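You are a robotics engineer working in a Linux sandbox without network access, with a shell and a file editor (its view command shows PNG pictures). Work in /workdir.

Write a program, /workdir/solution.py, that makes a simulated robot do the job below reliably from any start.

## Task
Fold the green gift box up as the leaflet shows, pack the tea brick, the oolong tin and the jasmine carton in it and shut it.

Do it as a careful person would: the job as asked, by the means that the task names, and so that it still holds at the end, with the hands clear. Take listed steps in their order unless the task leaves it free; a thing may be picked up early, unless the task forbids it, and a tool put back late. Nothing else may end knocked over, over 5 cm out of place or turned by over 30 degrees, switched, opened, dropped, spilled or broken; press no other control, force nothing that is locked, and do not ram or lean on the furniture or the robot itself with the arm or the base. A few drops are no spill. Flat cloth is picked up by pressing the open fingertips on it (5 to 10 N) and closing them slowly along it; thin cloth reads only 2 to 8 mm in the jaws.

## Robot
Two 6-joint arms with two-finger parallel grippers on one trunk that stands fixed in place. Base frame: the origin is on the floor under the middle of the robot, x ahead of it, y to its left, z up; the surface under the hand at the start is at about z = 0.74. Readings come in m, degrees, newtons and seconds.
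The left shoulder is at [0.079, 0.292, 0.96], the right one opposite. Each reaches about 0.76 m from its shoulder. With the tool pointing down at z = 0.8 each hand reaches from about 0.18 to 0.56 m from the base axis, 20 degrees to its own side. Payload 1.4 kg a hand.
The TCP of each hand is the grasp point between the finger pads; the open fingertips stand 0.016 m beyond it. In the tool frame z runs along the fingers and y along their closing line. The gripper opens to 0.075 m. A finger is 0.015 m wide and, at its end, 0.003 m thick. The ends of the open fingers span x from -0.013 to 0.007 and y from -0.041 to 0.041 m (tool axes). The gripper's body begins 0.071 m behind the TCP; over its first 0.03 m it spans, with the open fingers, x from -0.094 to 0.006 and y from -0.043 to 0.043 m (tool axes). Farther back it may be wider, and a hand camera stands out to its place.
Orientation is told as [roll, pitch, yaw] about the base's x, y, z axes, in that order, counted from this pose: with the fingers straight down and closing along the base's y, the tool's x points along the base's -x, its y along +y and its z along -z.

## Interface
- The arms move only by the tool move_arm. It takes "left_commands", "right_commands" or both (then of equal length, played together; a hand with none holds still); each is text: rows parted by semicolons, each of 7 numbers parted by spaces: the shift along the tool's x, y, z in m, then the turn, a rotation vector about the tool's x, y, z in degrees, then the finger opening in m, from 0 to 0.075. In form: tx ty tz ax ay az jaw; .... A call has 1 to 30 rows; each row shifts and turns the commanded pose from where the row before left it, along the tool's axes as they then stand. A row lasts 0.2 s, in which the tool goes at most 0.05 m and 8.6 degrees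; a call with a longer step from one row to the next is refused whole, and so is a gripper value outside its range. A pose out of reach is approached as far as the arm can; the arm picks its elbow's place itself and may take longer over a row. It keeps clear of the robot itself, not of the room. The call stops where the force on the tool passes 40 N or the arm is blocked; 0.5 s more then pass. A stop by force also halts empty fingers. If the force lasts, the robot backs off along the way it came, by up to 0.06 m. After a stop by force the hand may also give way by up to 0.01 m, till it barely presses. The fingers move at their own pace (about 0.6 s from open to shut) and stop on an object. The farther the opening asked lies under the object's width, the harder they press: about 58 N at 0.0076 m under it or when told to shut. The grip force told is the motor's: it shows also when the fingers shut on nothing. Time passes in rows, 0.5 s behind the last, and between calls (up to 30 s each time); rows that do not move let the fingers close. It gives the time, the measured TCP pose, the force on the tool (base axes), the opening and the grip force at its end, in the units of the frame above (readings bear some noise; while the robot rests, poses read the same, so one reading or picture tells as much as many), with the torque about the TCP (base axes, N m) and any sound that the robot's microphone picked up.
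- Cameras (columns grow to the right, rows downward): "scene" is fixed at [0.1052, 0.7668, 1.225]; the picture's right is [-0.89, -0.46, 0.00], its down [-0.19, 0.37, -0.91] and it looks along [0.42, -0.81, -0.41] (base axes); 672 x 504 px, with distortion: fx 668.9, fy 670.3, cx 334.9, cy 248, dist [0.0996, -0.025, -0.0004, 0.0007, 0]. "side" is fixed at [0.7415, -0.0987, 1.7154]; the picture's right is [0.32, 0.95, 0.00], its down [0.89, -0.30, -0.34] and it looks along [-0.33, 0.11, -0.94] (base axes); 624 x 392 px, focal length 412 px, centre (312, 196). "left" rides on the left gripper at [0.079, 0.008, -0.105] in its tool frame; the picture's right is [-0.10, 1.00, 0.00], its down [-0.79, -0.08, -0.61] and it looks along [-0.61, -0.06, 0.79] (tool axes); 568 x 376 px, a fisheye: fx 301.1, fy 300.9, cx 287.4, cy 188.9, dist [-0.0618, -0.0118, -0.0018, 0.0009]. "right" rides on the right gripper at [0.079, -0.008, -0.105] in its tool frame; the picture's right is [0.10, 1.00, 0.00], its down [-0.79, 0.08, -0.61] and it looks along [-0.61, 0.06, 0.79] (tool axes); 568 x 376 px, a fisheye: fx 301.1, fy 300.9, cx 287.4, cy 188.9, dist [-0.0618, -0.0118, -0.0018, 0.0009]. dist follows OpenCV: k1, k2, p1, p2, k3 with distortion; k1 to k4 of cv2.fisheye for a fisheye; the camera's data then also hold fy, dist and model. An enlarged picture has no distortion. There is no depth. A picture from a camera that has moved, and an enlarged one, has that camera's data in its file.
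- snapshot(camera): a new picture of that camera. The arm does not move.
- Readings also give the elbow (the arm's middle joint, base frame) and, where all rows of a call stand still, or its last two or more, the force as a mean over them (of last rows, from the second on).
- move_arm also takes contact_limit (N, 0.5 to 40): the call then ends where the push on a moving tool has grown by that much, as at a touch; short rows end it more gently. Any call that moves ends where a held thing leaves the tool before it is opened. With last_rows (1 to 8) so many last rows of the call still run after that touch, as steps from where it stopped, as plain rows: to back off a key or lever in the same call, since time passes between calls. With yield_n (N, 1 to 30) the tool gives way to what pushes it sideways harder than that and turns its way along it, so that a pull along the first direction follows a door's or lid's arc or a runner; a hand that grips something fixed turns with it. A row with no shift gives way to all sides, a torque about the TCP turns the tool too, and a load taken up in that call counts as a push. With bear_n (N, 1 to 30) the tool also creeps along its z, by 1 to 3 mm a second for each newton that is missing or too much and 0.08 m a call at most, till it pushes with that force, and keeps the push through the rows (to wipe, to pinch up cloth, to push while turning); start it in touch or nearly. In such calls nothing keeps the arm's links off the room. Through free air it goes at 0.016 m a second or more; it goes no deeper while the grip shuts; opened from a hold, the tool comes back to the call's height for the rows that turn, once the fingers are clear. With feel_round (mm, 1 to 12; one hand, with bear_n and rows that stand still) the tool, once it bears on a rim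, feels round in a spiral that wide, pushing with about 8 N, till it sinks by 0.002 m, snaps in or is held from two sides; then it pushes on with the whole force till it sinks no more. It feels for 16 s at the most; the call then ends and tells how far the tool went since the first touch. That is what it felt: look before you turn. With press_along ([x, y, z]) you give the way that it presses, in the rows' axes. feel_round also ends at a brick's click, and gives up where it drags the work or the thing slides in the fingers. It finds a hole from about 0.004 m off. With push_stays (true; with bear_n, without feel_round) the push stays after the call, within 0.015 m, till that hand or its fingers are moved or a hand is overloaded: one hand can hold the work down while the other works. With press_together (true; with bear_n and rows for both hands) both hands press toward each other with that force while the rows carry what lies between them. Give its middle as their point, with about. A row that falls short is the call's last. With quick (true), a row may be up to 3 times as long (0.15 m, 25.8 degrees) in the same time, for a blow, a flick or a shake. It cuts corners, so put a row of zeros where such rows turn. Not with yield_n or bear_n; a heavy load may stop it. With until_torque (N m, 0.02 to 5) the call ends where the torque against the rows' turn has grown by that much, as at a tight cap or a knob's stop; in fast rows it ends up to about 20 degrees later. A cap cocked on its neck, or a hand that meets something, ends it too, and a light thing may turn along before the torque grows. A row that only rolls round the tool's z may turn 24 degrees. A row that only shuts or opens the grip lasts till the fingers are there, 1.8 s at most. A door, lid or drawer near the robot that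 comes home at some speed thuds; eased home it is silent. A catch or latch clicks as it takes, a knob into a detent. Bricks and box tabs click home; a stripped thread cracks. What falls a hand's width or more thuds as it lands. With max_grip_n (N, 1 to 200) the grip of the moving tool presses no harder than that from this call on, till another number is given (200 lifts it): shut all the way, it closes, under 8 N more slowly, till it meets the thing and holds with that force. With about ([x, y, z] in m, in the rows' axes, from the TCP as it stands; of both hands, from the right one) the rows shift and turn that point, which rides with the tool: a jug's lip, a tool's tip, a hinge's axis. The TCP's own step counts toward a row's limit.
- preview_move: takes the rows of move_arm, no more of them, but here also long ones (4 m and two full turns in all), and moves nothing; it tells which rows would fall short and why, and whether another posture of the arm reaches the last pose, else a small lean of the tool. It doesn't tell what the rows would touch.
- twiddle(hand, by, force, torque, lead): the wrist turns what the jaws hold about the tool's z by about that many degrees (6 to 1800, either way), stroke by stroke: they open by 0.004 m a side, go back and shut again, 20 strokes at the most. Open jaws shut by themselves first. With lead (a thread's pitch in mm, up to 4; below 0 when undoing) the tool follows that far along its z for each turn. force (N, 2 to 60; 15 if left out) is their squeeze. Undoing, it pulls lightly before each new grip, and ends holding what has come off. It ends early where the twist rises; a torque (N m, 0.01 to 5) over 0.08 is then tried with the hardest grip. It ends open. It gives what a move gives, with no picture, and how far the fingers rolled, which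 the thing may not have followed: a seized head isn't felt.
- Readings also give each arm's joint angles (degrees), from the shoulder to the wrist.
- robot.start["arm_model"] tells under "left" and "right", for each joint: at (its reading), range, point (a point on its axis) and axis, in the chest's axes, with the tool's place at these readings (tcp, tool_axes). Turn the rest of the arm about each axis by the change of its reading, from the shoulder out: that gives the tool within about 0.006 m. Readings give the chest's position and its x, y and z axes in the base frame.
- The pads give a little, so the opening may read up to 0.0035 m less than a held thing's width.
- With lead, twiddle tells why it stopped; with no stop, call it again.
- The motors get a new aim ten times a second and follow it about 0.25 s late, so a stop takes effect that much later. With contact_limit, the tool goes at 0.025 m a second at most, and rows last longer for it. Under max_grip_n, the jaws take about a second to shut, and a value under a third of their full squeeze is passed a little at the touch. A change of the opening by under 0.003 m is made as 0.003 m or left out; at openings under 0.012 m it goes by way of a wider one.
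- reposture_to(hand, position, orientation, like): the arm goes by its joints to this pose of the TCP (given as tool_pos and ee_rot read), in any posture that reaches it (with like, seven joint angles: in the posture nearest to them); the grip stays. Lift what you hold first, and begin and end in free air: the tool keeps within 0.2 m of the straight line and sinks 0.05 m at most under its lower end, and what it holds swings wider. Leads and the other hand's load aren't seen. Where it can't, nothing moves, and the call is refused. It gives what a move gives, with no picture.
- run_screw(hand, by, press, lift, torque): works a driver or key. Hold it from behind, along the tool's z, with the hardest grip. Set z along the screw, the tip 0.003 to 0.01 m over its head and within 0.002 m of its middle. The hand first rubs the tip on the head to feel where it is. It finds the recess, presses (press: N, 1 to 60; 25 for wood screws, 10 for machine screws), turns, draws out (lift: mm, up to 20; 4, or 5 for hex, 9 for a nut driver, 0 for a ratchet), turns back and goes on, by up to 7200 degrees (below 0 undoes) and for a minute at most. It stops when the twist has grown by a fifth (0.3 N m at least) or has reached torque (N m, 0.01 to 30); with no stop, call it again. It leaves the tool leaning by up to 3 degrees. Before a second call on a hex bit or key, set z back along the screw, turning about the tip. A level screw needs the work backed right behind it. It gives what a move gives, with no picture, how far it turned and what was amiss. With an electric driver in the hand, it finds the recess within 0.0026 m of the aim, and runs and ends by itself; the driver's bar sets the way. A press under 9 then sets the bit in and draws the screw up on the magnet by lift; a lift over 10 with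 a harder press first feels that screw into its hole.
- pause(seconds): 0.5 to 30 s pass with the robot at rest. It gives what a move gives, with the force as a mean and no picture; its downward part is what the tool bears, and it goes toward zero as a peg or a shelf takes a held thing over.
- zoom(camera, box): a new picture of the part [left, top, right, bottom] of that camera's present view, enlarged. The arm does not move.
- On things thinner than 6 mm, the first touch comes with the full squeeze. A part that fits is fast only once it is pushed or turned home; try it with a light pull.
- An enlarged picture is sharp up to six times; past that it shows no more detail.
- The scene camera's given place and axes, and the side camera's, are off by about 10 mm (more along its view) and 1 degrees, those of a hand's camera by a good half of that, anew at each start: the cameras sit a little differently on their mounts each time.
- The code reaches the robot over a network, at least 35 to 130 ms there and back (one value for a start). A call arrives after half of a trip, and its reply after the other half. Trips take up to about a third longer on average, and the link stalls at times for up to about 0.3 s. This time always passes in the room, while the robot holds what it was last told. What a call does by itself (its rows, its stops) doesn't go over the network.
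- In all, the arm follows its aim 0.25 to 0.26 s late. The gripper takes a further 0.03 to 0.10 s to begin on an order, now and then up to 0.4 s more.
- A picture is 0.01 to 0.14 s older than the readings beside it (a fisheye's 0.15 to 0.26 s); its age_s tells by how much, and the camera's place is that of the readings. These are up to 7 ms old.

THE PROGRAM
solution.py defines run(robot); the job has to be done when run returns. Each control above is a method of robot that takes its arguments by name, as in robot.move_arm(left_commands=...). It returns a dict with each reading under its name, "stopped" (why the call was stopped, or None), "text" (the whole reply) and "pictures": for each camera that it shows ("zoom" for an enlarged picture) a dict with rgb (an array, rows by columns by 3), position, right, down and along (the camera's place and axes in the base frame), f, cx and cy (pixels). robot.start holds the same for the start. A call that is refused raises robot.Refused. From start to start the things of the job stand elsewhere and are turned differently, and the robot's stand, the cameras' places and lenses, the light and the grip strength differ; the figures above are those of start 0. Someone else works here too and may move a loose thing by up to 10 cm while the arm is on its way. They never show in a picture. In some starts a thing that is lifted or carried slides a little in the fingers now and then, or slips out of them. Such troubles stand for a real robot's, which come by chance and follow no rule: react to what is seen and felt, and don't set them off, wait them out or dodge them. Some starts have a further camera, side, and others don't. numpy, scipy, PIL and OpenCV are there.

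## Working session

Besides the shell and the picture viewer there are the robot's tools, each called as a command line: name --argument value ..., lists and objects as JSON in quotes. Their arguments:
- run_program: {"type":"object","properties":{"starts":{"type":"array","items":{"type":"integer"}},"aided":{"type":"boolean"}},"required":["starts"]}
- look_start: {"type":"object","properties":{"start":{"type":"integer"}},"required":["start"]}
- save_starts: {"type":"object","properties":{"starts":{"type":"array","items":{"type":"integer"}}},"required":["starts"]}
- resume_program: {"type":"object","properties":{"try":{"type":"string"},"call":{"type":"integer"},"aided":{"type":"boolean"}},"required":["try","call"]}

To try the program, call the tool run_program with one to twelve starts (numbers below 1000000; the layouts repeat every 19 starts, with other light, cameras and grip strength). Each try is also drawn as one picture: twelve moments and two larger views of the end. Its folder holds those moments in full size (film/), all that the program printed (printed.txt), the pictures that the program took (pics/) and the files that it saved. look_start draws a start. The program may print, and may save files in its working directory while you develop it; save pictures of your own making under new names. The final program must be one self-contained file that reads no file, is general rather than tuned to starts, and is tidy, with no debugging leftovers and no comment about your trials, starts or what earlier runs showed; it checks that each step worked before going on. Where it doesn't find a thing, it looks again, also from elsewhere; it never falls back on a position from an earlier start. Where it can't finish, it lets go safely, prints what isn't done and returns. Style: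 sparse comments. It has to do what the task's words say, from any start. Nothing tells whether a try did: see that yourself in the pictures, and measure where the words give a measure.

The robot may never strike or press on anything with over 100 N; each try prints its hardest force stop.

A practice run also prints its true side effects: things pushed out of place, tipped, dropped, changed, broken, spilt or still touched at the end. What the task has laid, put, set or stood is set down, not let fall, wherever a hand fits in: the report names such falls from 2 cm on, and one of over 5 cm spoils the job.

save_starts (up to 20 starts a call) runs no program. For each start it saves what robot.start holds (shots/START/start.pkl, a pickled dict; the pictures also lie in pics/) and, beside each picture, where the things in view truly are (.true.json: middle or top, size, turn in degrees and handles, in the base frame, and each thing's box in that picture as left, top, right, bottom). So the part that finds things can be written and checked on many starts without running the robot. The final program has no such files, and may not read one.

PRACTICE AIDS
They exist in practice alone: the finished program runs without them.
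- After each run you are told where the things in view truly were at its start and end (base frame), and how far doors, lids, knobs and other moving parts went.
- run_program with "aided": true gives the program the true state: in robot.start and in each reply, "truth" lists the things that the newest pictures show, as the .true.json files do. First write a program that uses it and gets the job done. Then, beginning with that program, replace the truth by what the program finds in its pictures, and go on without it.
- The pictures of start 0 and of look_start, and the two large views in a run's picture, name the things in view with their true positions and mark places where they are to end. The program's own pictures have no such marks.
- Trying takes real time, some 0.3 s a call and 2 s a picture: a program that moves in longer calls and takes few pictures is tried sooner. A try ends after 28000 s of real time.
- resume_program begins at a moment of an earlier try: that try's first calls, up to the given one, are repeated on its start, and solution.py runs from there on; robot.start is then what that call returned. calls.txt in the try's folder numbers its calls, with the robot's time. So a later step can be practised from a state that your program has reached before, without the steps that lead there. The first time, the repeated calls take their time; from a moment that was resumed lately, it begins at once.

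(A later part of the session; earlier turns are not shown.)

```bash
cd /workdir/dev; cat s7_fold.py
```

```text
class Folder(Job):
    def crease(self, name):
        return Crease(self.box, name, self.angles)

    def pinch(self, hand, name, length, tilt, pitch=0, x=0.):
        """Takes a lying panel between its crease and its edge and tips the hand to raise it."""
        crease, arm = self.crease(name), self.arms[hand]
        inside = min((OPEN - length) * 0.6, 0.013)

        def way(tip, width, inside, press=0., lift=0., jaw=None, share=0.):
            R = crease.astride(90 + tip, pitch)
            inner = finger(R, -crease.out, width)
            way = Way(R, crease.point(180, inside, x) + (HALF + lift) * Z, -press * Z, jaw, inner)
            way.at = inner + (TIP - inner) * share
            return way

        self.go({hand: [way(-3, OPEN, inside, lift=0.065, jaw=OPEN), way(-3, OPEN, inside, lift=0.004)]})
        self.settle(hand)
        self.go({hand: way(-3, OPEN, inside, 22, share=0.2)}, step=0.01)
        self.go({hand: way(-3, length + inside - 0.002, inside - 0.002, 22, jaw=0.03, share=0.2)}, hold=5, max_grip_n=16)
        held = arm.width > length * np.cos(np.radians(self.angles[name])) - 0.008
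        for tip, grip in ((10, 16), (tilt, 22 if tilt > 16 else 16)):
            held = held and self.go({hand: way(tip, arm.width, 0.003, 21)}, step=0.005, turn=3, max_grip_n=grip)
        if held:
            self.call('pause', seconds=4)
        else:
            tilt = 0
        self.go({hand: way(tilt, OPEN, 0.006, 2, jaw=OPEN)}, hold=2)
        self.go({hand: [way(0, OPEN, inside, lift=0.01), way(0, OPEN, inside, lift=0.08)]}, max_grip_n=200)
        return held

    def sweep(self, hand, crease, start, end, way, force=0., inward=0., stride=10):
        """Pushes a panel round along way(angle), harder wherever it lags, and tells how far it got."""
        arm, angle = self.arms[hand], start
        for _ in range(20):
            asked = min(angle + stride, end + 1)
            aim, normal = way(asked), crease.ray(asked + 90)
            aim.force = force * (normal - inward * crease.ray(asked))
            if not self.go({hand: aim}, step=0.012):
                break
            lag = (apply(aim.pose, aim.at) - arm.place(aim.at)) @ normal
            angle = asked - np.degrees(lag / crease.radius(arm.place(aim.at)))
            if angle > end - 1.5 or arm.push(aim.at) @ normal > 20:
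                break
            force = max(force + min(lag / arm.give(normal, aim.at), 4), 0)
        return angle

    def fold_back_wall(self, end):
        """The left hand holds the base while the right one gets under the lid and lays the back wall over."""
        crease, rest = self.crease('back'), self.angles['back']
        lying = rest < 45

        def holder(lift, press=0.):
            spot = crease.point(180, 0.07 if lying else 0.097, 0.01)
            return Way(crease.astride(124 if lying else 142, 10), spot + (HALF + lift) * Z, -press * Z, 0)

        def under(radius, angle, tool, force=0., gap=0.):
            return Way(crease.astride(tool, 10), crease.point(angle, radius, 0.01, 0.004 + gap), force * crease.ray(angle + 90), 0)

        def pusher(angle, radius=0.046, force=0., gap=0.):
            return under(radius, angle, np.interp(angle, (65, 110, 155), (28, 32, 68)), force, gap)

        self.go({LEFT: [holder(0.08), holder(0.01)]})
        self.go({LEFT: holder(0, 12 if lying else 9)}, step=0.01)
        if lying:
            self.go({RIGHT: [under(0.25, 18, 40), under(0.235, 2.2, 40)]})
            self.settle(RIGHT)
            self.go({RIGHT: [under(0.2, 2.2, 40), under(0.185, 15, 33, 2), under(0.15, 35, 28, 2),
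                             under(0.09, 52, 25, 2), pusher(65, 0.036, 2)]}, step=0.015)
        else:
            self.go({RIGHT: [under(0.2, 30, 35), pusher(rest, 0.045, gap=0.02), pusher(rest, gap=0.005)]})
            self.settle(RIGHT)
        reached = self.sweep(RIGHT, crease, max(rest, 70), 122 if lying else end, pusher)
        self.call('pause', seconds=4 if lying else 8)
        self.go({RIGHT: [pusher(angle) for angle in np.linspace(reached, 60, 6)] + [under(0.2, 30, 35)]}, step=0.015)
        self.go({LEFT: [holder(0.002), holder(0.06)]}, step=0.015)

    def fold_front_wall(self, end):
        """The left hand takes the front wall by its faces and lays it over; the right one keeps the box from sliding."""
        crease, back, rest = self.crease('front'), self.crease('back'), self.angles['front']

        def grip(angle, radius=0.043, jaw=0., down=0.):
            return Way(crease.astride(max(angle, 38), 22), crease.point(angle, radius, 0.015), -down * Z, jaw)

        def pusher(angle, tool=None, jaw=0.03):
            R = crease.astride(tool or np.interp(angle, (120, 155), (95, 72)), 22)
            return Way(R, crease.point(angle, 0.046, 0.015, 0.002), jaw=jaw, at=finger(R, crease.out, jaw))

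        def stop(gap, lift, force=(0, 0, 0)):
            return Way(back.astride(33, 10), back.point(0, 0.004 + gap, 0.015) + lift * Z, force, 0)

        self.go({LEFT: [grip(max(rest, 50), 0.12, 0.026), grip(rest, 0.075, 0.026), grip(rest, jaw=0.026)],
                 RIGHT: [stop(0.12, 0.1), stop(0.03, 0.02), stop(0.008, 0.004)]})
        self.settle(LEFT, RIGHT)
        self.go({LEFT: grip(max(rest, 38), down=4)}, hold=4)
        self.go({LEFT: [grip(a, down=np.interp(a, (40, 90, 118), (5, 8, 12))) for a in np.linspace(max(rest, 38), 118, 7)]},
                step=0.008, turn=5)
        self.go({RIGHT: [stop(0, 0.002, -2 * back.out), stop(0, 0, -3 * back.out - 6 * Z)]}, step=0.005)
        self.go({LEFT: [pusher(120, 116, 0.012), pusher(120, 116, 0.012), pusher(122)]}, turn=5)
        reached = self.sweep(LEFT, crease, 122, end, pusher, 1.5, 0.15)
        self.call('pause', seconds=8)
        self.go({LEFT: [pusher(a) for a in np.linspace(reached, 95, 5)] + [grip(90, jaw=0.03), grip(90, 0.1, 0.03)]}, step=0.012)
        self.go({RIGHT: [stop(0.006, 0.006), stop(0.12, 0.1)]})

    def at(self, x, y, z=0.):
        return apply(self.box, (x, y, z))

    def aim(self, along, stalk):
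        return attitude(self.box[:3, :3] @ along, self.box[:3, :3] @ stalk)

    def turn_box(self, goal):
        """The right hand takes the front wall by its faces and slides the box round to the goal."""
        crease, start = self.crease('front'), self.box
        turn = wrap(yaw_of(goal) - yaw_of(start))

        def way(share, lift=0., jaw=0.):
            box = pose(rot(Z, turn * share) @ start[:3, :3], start[:3, 3] + share * (goal - start)[:3, 3])
            spot = apply(box @ inv(start), crease.point(self.angles['front'], 0.042)) + 0.04 * box[:3, 0]
            return Way(attitude(-Z, box[:3, 0]), spot + lift * Z, jaw=jaw)

        self.travel({RIGHT: way(0, 0.06, 0.035)})
        self.go({RIGHT: way(0, jaw=0.035)})
        self.settle(RIGHT)
        self.jaws(RIGHT, 0)
        held = self.arms[RIGHT].width > 0.001
        if held:
            self.go({RIGHT: [way(u) for u in np.linspace(0, 1, 6)]}, step=0.015, turn=6)
            self.box = goal
        self.jaws(RIGHT, 0.035)
        self.go({RIGHT: way(float(held), 0.09, 0.035)})
        return held

    def hold_base(self, side, x=0.025, jaw=0.054):
        """The hand on this side pins the base, its open jaws propping the long walls; returns the ways that let go."""
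        hand, R = RIGHT if side > 0 else LEFT, self.aim((-side * 0.5, 0, -1), side * X)

        def way(back, lift, jaw, press=0.):
            return Way(R, self.at(side * (x + back), 0, 0.003 + lift), -press * Z, jaw, TIP + 0.006 * X)

        self.travel({hand: way(0.07, 0.1, 0.03)})
        self.go({hand: way(0, 0.008, 0.03)})
        self.settle(hand)
        self.go({hand: way(0, -0.001, jaw, 3)}, step=0.005)
        self.go({hand: way(0, 0, jaw, 21)}, step=0.01)
        return {hand: [way(0, 0, jaw, 2), way(0, 0.012, 0.03), way(0.07, 0.1, 0.03)]}

    def fold_ear(self, name, end, nudge=False):
        """A fingertip swings the ear round past its place, so that it springs back to a right angle."""
        (kind, side), crease, rest = name, self.crease(name), self.angles[name]
        hand, back = RIGHT if side > 0 else LEFT, kind == 'back ear'

        def way(angle, gap=0., lift=0.):
            yaw = np.interp(angle, (-25, 60, 152), (-10, 5, 42) if back else (5, -5, -15))
            roll = np.interp(angle, (60, 152), (-45, -63)) if back else 0
            along = rot(Z, -yaw * side) @ rot(Y, -side * (43 if back else 55)) @ (-side * X)
            R = self.aim(along, rot(along, roll * side) @ Z)
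            p = crease.point(angle, 0.038, 0, np.interp(angle, (0, 90), (0.014, 0.005)) + gap)
            return Way(R, p + crease.ahead * (TABLE + 0.031 + lift - p[2]), jaw=0)

        self.travel({hand: way(rest, 0.03, 0.06)})
        self.go({hand: way(rest, 0.015)})
        self.go({hand: [way(a) for a in np.linspace(rest, end, 10)]}, step=0.012)
        self.settle(hand)
        self.call('pause', seconds=7)
        self.go({hand: [way(a) for a in np.linspace(end, 80, 5)] + [way(70, 0.02, 0.08)]}, step=0.015)

    def roll(self, side):
        """One hand tips the box by its front wall; the other gets under the side wall and rolls it into the slots."""
        hand, other = (RIGHT, LEFT)[::side]
        crease, front, rest = self.crease(('outer', side)), self.crease('front'), self.angles['front']

        def holder(angle, radius=0.03, jaw=0., tip=0., press=0.):
            across, heel = self.box[:3, 0] * side, self.at(0, 0.055)
            turn = rot(self.box[:3, 0], -tip)
            R = attitude(across * 0.5 - front.ray(angle), -across)
            return Way(turn @ R, heel + turn @ (front.point(angle, radius) - across * 0.045 - heel), -press * Z, jaw)

        def scoop(radius, lift):
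            return Way(crease.astride(38, 20), crease.point(0, radius, -0.02) + lift * Z, jaw=0)

        def way(outer, top, inner, tool, jaw=None, radius=0.04, force=0., lift=0.):
            fold = Crease(self.box, ('inner', side), {('outer', side): outer, ('top', side): top})
            R, p = crease.astride(tool, 20), fold.point(inner, radius, -0.02, 0.002)
            if jaw is None:
                jaw = ((crease.origin - p) @ crease.out + HALF) / np.sin(np.radians(tool))
            return Way(R, p + lift * Z, force * fold.ray(inner + 80), jaw, finger(R, -crease.out, jaw))

        def nudge(angle, x=0.112):
            return Way(crease.astride(38), self.crease('back').point(angle, 0.112, 0, 0.008) + x * crease.out, jaw=0)

        behind, self.heard = min(self.angles['back'], 80) - 9, ''
        self.travel({other: holder(rest, 0.09, 0.035), hand: nudge(behind, 0.16)})
        self.go({other: holder(rest, jaw=0.035), hand: nudge(behind)})
        self.settle(other)
        self.jaws(other, 0)
        self.go({other: [holder(91), holder(91, press=8)]}, step=0.008)
        self.go({hand: nudge(99)}, step=0.012, hold=3)
        self.go({hand: [nudge(behind), nudge(behind, 0.16), scoop(0.15, 0.05), scoop(0.14, 0.004)]})
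        self.settle(hand)
        self.go({other: [holder(90), holder(90, tip=13)]}, step=0.008)
        self.go({hand: scoop(0.11, 0.003)}, step=0.012)
        self.go({other: [holder(90, press=2), holder(90, press=14)]}, step=0.008)
        self.go({hand: [way(15, 4, 4, 35, 0), way(35, 7, 7, 33, 0), way(55, 8, 8, 33, 0, 0.035), way(75, 8, 8, 35, 0, 0.028),
                        way(90, 8, 8, 40, 0, 0.025), way(90, 20, 12, 50, 0, 0.025, 2), way(90, 35, 12, 65, 0, 0.025, 2)]}, step=0.012)
        self.go({hand: [way(90, 35, 12, 65, jaw, 0.025, 1) for jaw in np.linspace(0.004, 0.052, 13)]})
        self.go({hand: way(90, 68, 12, 70, 0.052, 0.025, 2)}, step=0.008)
        for hem in range(100, 181, 10):
            radius, tool = np.interp(hem, (100, 135, 180), (0.027, 0.046, 0.04)), np.interp(hem, (100, 140, 180), (74, 83, 90))
            top = np.interp(hem, (130, 170), (90, 72))
            self.go({hand: way(90, top, hem - top, tool, radius=radius, force=3)}, step=0.008)
        for _ in range(10):
            self.go({hand: way(90, 70, 110, 90, 0.002, 0.04)}, hold=4)
            if self.arms[hand].width < 0.0105:
                break
        for jaw in (0.0095, 0.0101, 0.009, 0.0098, 0.0106):
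            if self.heard.count('click') < 2:
                self.go({hand: way(90, 90, 90, 90, 0.004, 0.05)}, hold=3)
                self.jaws(hand, jaw, hold=4)
        clicked = 'click' in self.heard
        jaw = 0.03 if clicked else OPEN
        self.go({hand: way(90, 90, 90, 90, jaw, 0.05)}, hold=2)
        self.go({hand: way(90, 90, 90, 90, jaw, 0.05, lift=0.07), other: holder(90)}, step=0.015)
        self.go({other: [holder(90, jaw=0.035)] * 3 + [holder(90, 0.11, 0.035)]}, step=0.02)
        return clicked

    def press_wall(self, side):
        """A fingertip on the rolled wall pushes its tabs down into the slots."""
        hand, R = RIGHT if side > 0 else LEFT, self.aim((0, 0.35, -1), side * X)
        way = lambda lift, press=0.: Way(R, self.at(side * 0.0875, -0.01, 0.062 + lift), -press * Z, 0, TIP + 0.001 * X)
        self.heard = ''
        self.travel({hand: way(0.05)})
        self.go({hand: way(0.006)})
        self.settle(hand)
        self.go({hand: [way(0, 3), way(0, 22)]}, step=0.008, hold=2)
        self.go({hand: [way(0), way(0.05)]}, step=0.015)
        return 'click' in self.heard


def finger(R, toward, width):
    """The inside of that fingertip which lies on the side `toward`, in tool axes."""
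    return TIP + Y * np.sign(R[:, 1] @ toward) * width / 2
```

```bash
cd /workdir/dev; cat s8_pack.py s9_lid.py dbg.py
```

```text
class Packer(Folder):
    def grip(self, item, pitch, lift=0., jaw=None, press=0.):
        """The fingers on the long sides of an item, the wrist drawn back along it by pitch."""
        R = item[:3, :3] @ attitude((0, np.tan(np.radians(pitch)), -1), -Y)
        return Way(R, apply(item, (0, -0.008, 0.008 + lift)), -press * Z, jaw)

    def ease(self, hand, way):
        """How easily the hand gets there: the least of its joints' slack and its room, as a share of enough."""
        arm = self.arms[hand]
        q = arm.solve(way.pose, arm.chain.rest)
        if q is None:
            return -1
        middles, radii = arm.spheres(q)
        room = (cKDTree(FURNITURE).query(middles)[0] - radii).min()
        return min(np.abs(q[:, None] - arm.chain.limits).min() / 0.15, room / 0.03, 1)

    def take(self, hand, item, pitch):
        arm = self.arms[hand]
        self.travel({hand: self.grip(item, pitch, 0.06, 0.068)})
        self.go({hand: self.grip(item, pitch)}, step=0.02)
        self.settle(hand)
        self.jaws(hand, 0, max_grip_n=35)
        self.carrying = 0.033 < arm.width < 0.044
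        return self.carrying

    def release(self, hand, place, pitch, opening):
        self.carrying = False
        self.go({hand: self.grip(place, pitch, jaw=opening)}, hold=3, max_grip_n=200)
        self.go({hand: self.grip(place, pitch, 0.09)}, step=0.02)

    def shift(self, hand, item, spot):
        """Carries an item low over the table to the spot."""
        options = [(item @ pose(rot(Z, flip)), pitch) for flip in (0, 180) for pitch in (15, 30, 0, 45, -20)]
        item, pitch = max(options, key=lambda o: min(self.ease(hand, self.grip(M, o[1])) for M in (o[0], spot)))
        if self.take(hand, item, pitch):
            turn = wrap(yaw_of(spot) - yaw_of(item))
            track = [flat_pose(*(item + u * (spot - item))[:2, 3], yaw_of(item) + u * turn) for u in np.linspace(0, 1, 4)]
            self.go({hand: [self.grip(M, pitch, 0.035) for M in track]})
            self.go({hand: self.grip(spot, pitch, press=2)}, step=0.012)
            self.release(hand, spot, pitch, 0.06)

    def pack(self, hand, item, lowered, slid):
        """Lowers an item into the box at x = lowered and slides it along the floor."""
        item = max((item, item @ pose(rot(Z, 180))), key=lambda M: M[0, 1])
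        inside = lambda x: self.box @ pose(p=(x, -0.002, 0.003))
        if self.take(hand, item, 30):
            beside = inside(-0.19 * self.arms[hand].side) @ pose(p=-0.01 * Y)
            self.go({hand: [self.grip(item, 30, 0.03), self.grip(beside, 30, 0.08), self.grip(inside(lowered), 30, 0.075)]})
            self.settle(hand)
            self.go({hand: self.grip(inside(lowered), 30, 0.003)}, step=0.012)
            self.go({hand: [self.grip(inside(slid), 30, 0.002), self.grip(inside(slid), 30, press=2)]}, step=0.008)
            self.release(hand, inside(slid), 30, 0.046)


class Closer(Packer):
    def tuck_grip(self, side, lid, tuck, radius, jaw=0., press=0.):
        """The hand on this side astride the tuck, pressing along the lid."""
        fold, outward = Crease(self.box, 'tuck', {**self.angles, 'lid': lid}), self.box[:3, 0] * side
        R = attitude(-outward * 0.5 - fold.ray(tuck), outward)
        return Way(R, fold.point(tuck, radius) + outward * (0.015 + tuck * 1.5e-4), -press * fold.out, jaw)

    def fold_wing(self, side, end):
        """One hand holds the lid upright from above; a fingertip of the other swings the wing round past its place."""
        hand, other = (RIGHT, LEFT)[::side]
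        lid, upright, rest = self.angles['lid'], 87 - self.angles['back'], self.angles['wing', side]
        crease = Crease(self.box, ('wing', side), {**self.angles, 'lid': upright})
        holder = lambda lid, radius=-0.01, jaw=0., press=0.: self.tuck_grip(-side, lid, 0, radius, jaw, press)

        def way(angle, gap=0., aside=0.):
            along = rot(Z, side * np.interp(angle, (0, 70, 160), (6, 0, -22))) @ (-side, 0, -0.36)
            R = self.aim(along, rot(along, side * np.interp(angle, (0, 160), (10, -15))) @ -Z)
            p = crease.point(angle, 0.038, 0.014, np.interp(angle, (0, 70, 130, 160), (0.008, 0.002, 0.003, 0.005)) + gap)
            return Way(R, p + self.box[:3, 0] * side * aside, jaw=0)

        self.travel({other: holder(lid, 0.062, 0.05)})
        self.go({other: holder(lid, jaw=0.05)})
        self.settle(other)
        self.jaws(other, 0)
        self.go({other: [holder(upright), holder(upright, press=12)]}, step=0.008)
        self.travel({hand: way(rest, 0.015, 0.05)})
        self.go({hand: way(rest, 0.015)})
        self.go({hand: [way(a) for a in np.linspace(rest, 120, 7)]}, step=0.012)
        reached = self.sweep(hand, crease, 120, end, way)
        self.call('pause', seconds=7)
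        self.go({hand: [way(a) for a in np.linspace(reached, 80, 5)] + [way(80, aside=0.07)]}, step=0.015)
        self.go({other: [holder(upright)] + [holder(upright, jaw=0.04)] * 3 + [holder(upright, 0.062, 0.04)]}, step=0.02)
        self.park(other)

    def follow(self, hand, ways, force=(0, 0, 0)):
        """Goes from waypoint to waypoint, pushing harder by what the hand lagged; returns the last push."""
        arm, free = self.arms[hand], self.box[:3, 0]
        for way in ways:
            way.force = np.asarray(force, float)
            self.go({hand: way}, step=0.012)
            levers, lag = arm.levers(way.at), apply(way.pose, way.at) - arm.place(way.at)
            force = force + 0.6 * np.linalg.solve(levers.T @ (levers / STIFFNESS[:, None]), lag - free * (lag @ free))
            force *= min(1, 9 / np.linalg.norm(force))
        return force

    def pin_wall(self):
        """The left hand pins the box by the top of its left wall; returns the ways that let go."""
        def way(lift, press=0., x=-0.085):
            return Way(self.aim((0.5, 0, -1), (1, -0.4, 0)), self.at(x, -0.032, 0.062 + lift), -press * Z, 0.018)

        self.travel({LEFT: way(0.05)})
        self.go({LEFT: way(0.005)})
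        self.settle(LEFT)
        self.go({LEFT: [way(0, 3), way(0, 18)]}, step=0.008)
        return {LEFT: [way(0), way(0.015, x=-0.09), way(0.06, x=-0.2)]}

    def bend_tuck(self, end):
        """The right hand takes the tuck by its faces and bends it forward while the lid leans back."""
        lid, tuck = self.angles['lid'], self.angles['tuck']
        way = lambda lid, tuck, radius=0.026, jaw=0.: self.tuck_grip(1, lid, tuck, radius, jaw)
        self.travel({RIGHT: way(lid, tuck, 0.075, 0.045)})
        self.go({RIGHT: way(lid, tuck, jaw=0.045)})
        self.settle(RIGHT)
        self.jaws(RIGHT, 0)
        self.go({RIGHT: [way(*a) for a in np.linspace((lid, tuck), (-8, 70), 6)]}, step=0.012, turn=5)
        self.follow(RIGHT, [way(*a) for a in np.linspace((-20, 92), (72 - end, end), 4)])
        self.call('pause', seconds=6)
        self.go({RIGHT: [way(*a) for a in np.linspace((72 - end, end), (-12, 70), 5)]}, step=0.015)
        self.go({RIGHT: [way(-12, 70, radius, 0.035) for radius in (0.026, 0.026, 0.08)]}, step=0.02)

    def lead_tuck(self):
        """The right hand, astride the fold, leads the tuck down behind the front wall."""
        def astride(lid, tuck, gap=0., slack=0.):
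            fold = Crease(self.box, 'tuck', {**self.angles, 'lid': lid})
            tool = -lid * 0.47
            R = attitude(-0.7 * self.box[:3, 0] - fold.ray(tool), self.box[:3, 0])
            p = fold.point(tuck, 0.035 - lid * 6e-5, 0, 0.002)
            jaw = ((p - fold.origin) @ fold.up + 0.002) / np.cos(np.radians(tool)) + slack
            return Way(R, p + 0.02 * self.box[:3, 0] - gap * R[:, 2], jaw=jaw, at=finger(R, fold.up, jaw) + 0.006 * X)

        lid, tuck = self.angles['lid'], self.angles['tuck']
        self.travel({RIGHT: astride(lid, tuck, 0.045, 0.02)})
        self.go({RIGHT: astride(lid, tuck, 0.005, 0.012)})
        self.settle(RIGHT)
        path = [astride(*a) for a in np.linspace((lid, tuck, 0, 0.012), (max(lid, 10), 114, 0, 0), 5)[1:]]
        self.follow(RIGHT, path + [astride(a, 114) for a in (20, 30, 40, 48, 53, 53, 60, 66, 70) if a > lid])
        self.go({RIGHT: [astride(70, 100, 0, 0.01), astride(70, 100, 0.04, 0.02)]}, step=0.012)

    def press_lid(self):
        def way(lid, gap=0., force=0.):
            return Way(self.aim((-0.5, 0.15, -1), X), self.crease('lid').point(lid, 0.085, 0, 0.002 + gap), -force * Z, 0)

        self.travel({RIGHT: way(65, 0.04)})
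        self.go({RIGHT: [way(70), way(80, force=4), way(90, force=6), way(90, force=14)]}, step=0.008)
        self.call('pause', seconds=10)
        self.go({RIGHT: [way(90), way(90, 0.06)]}, step=0.012)


import pickle, time
np.set_printoptions(suppress=True, precision=4, linewidth=200)
CEN={'back wall':(0,.083),'front wall':(0,-.083),'left outer wall':(-.1225,0),'right outer wall':(.1225,0),'left wall top':(-.1548,0),'right wall top':(.1548,0),'left inner wall':(-.1866,0),'right inner wall':(.1866,0),'lid':(0,.1645),'left front ear':(-.1137,-.0817),'right front ear':(.1137,-.0817),'left back ear':(-.1137,.0817),'right back ear':(.1137,.0817)}
TN={'front wall':'front','back wall':'back','lid':'lid','tuck flap':'tuck'}
for w,s in (('left',-1),('right',1)):
    for a,b in (('front ear','front ear'),('back ear','back ear'),('outer wall','outer'),('wall top','top'),('inner wall','inner'),('lid wing','wing')): TN[w+' '+a]=(b,s)
def short(n): return n if isinstance(n,str) else 'LR'[n[1]>0]+{'front ear':'fe','back ear':'be'}.get(n[0],n[0][:3])
def fm(v,k='%.1f'): return ' '.join(k%x for x in np.ravel(v))
TOP=[c for c in (globals().get(n) for n in ('Job','Folder','Packer','Closer','Task')) if c][-1]
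KEEP=['tr','fix','angles','fixed','home','items','reach']
class Dbg(TOP):
    def __init__(s,robot):
        s.n=0;s.trace=[];s.log=[];s.tr={};s.live={};s.sides=['side'];super().__init__(robot);s.absorb(robot.start)
    def absorb(s,r):
        if r.get('truth'):
            s.live={t['name'].replace('green gift box ',''):t for t in r['truth']};s.tr.update(s.live)
    def call(s,control,**a):
        r=super().call(control,**a);s.n+=1;s.absorb(r)
        s.log.append(dict(n=s.n,control=control,args=a,reply={k:v for k,v in r.items() if k!='pictures'},box=s.box.copy(),extra={k:__import__('copy').deepcopy(getattr(s,k)) for k in KEEP if hasattr(s,k)},arms={h:dict(q=x.q,goal=x.goal,target=x.target,offset=x.offset,mount=x.mount,jaw=x.jaw,width=x.width) for h,x in s.arms.items()}))
        x=[l for l in r['text'].split('\n') if l.strip() and not l.startswith(('left_','right_','chest','clock')) and 'joints allow' not in l and 'stops so far' not in l]
        if x and control=='move_arm': print('TEXT #%d'%s.n,[l[:230] for l in x])
        return r
    def play(s,paths,**k):
        ok=super().play(paths,**k);f=__import__('sys')._getframe(1)
        while f.f_code.co_name in ('go','jaws','settle','<lambda>','sweep','travel'): f=f.f_back
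        s.trace.append('#%d %s:%d '%(s.n,f.f_code.co_name,f.f_lineno)+' '.join('%s %s f %s g%.0f'%(h[0],fm(1e3*apply(inv(s.box),s.arms[h].place()),'%.0f'),fm(s.arms[h].push()@s.box[:3,:3],'%.0f'),1e3*s.arms[h].width) for h in paths)+('' if ok else ' STOP')+' | '+s.state())
        return ok
    def cheat(s,tag=''):
        s.call('snapshot',camera='scene');L=s.live
        if 'side' in s.sides: s.call('snapshot',camera='side');s.live={**L,**s.live}
        s.live={**s.tr,**s.live}
        T=s.true_box()
        if not hasattr(s,'fix'): s.fix=s.box[:3,3]-T[:3,3]
        s.box=pose(p=s.fix)@T;s.angles.update(s.true_angles());print(tag,'#%d'%s.n,fm(T[:2,3]*1e3,'%.0f'),'%.0f'%yaw_of(T),s.state())
    def true_box(s):
        b=s.tr['green gift box'];return flat_pose(*b['centre'][:2],b['yaw'])
    def true_angles(s): return {TN[n]:t['now'] for n,t in s.tr.items() if n in TN}
    def state(s):
        o='';b=s.live.get('green gift box')
        if b:
            d=apply(inv(s.box),b['centre']+getattr(s,'fix',np.zeros(3)))-[0,0,HALF];y=wrap(b['yaw']-yaw_of(s.box))
            if np.abs(d).max()>0.0015 or abs(y)>1 or b['tilt']>0: o='BOX %s y%.0f t%.0f '%(fm(d*1e3,'%.0f'),y,b['tilt'])
        return o+' '.join('%s=%.0f'%(short(TN[n]),t['now']) for n,t in sorted(s.live.items()) if n in TN and abs(t['now'])>1.5)
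    def show(s,h,tag='',at=TIP):
        print(tag,'#%d'%s.n,h[0],fm(1e3*apply(inv(s.box),s.arms[h].place(at)),'%.0f'),'| f',fm(s.arms[h].push(at)@s.box[:3,:3],'%.0f'),'g%.0f'%(1e3*s.arms[h].width),s.state())
    def peek(s,c,p=(0,0,0.03),w=0.35):
        if not hasattr(s,'cams'): s.cams={}
        cam=s.cams.get(c) or s.call('snapshot',camera=c)['pictures'][c];s.cams[c]=cam
        d=apply(s.box,p)-cam['position'];u=cam['cx']+cam['f']*(d@cam['right'])/(d@cam['along']);v=cam['cy']+cam['f']*(d@cam['down'])/(d@cam['along'])
        H,W=cam['rgb'].shape[:2];w=w*cam['f']/(d@cam['along']);h=w*H/W
        u=np.clip(u,w/2,W-w/2);v=np.clip(v,h/2,H-h/2)
        return s.call('zoom',camera=c,box=[float(x) for x in (u-w/2,v-h/2,u+w/2,v+h/2)])
    def save(s): open('trace.txt','w').write('\n'.join(s.trace)+'\n');pickle.dump(dict(log=s.log,model=s.robot.start.get('arm_model')),open('log.pkl','wb'))
RESUME=None
class Proxy:
    def __init__(s,r,start): s._r=r;s.start=start
    def __getattr__(s,k): return getattr(s._r,k)
def run(robot):
    if RESUME: robot=Proxy(robot,{**RESUME['reply'],**robot.start,'arm_model':RESUME['model'],'chest position':[0,0,0.96]})
    b=Dbg(robot)
    if RESUME:
        b.absorb(RESUME['reply']);b.absorb(robot._r.start);e=RESUME['e'];b.n=e['n'];b.box=e['box'];b.__dict__.update({k:v for k,v in e.get('extra',{}).items() if k!='tr'});b.tr={**e.get('extra',{}).get('tr',{}),**b.tr}
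        for h,a in b.arms.items(): a.__dict__.update({k:v for k,v in e['arms'][h].items() if k not in ('q','width')})
    try: main(b)
    except GiveUp as e: print('GIVEUP',e,[(f.name,f.lineno) for f in __import__('traceback').extract_tb(e.__traceback__)][1:])
    finally: b.save()
def titem(b,n):
    t=b.tr[n];return flat_pose(*(np.array(t['centre'])+getattr(b,'fix',np.zeros(3)))[:2],t['yaw'])
def items(b):
    for n in ('tea brick','oolong tin','jasmine carton'):
        t=b.tr[n];print(n,fm(t['centre'],'%.3f'),t['yaw'],'tilt',t['tilt'],'in box',fm(1e3*apply(inv(b.true_box()),t['centre']),'%.0f'))
```

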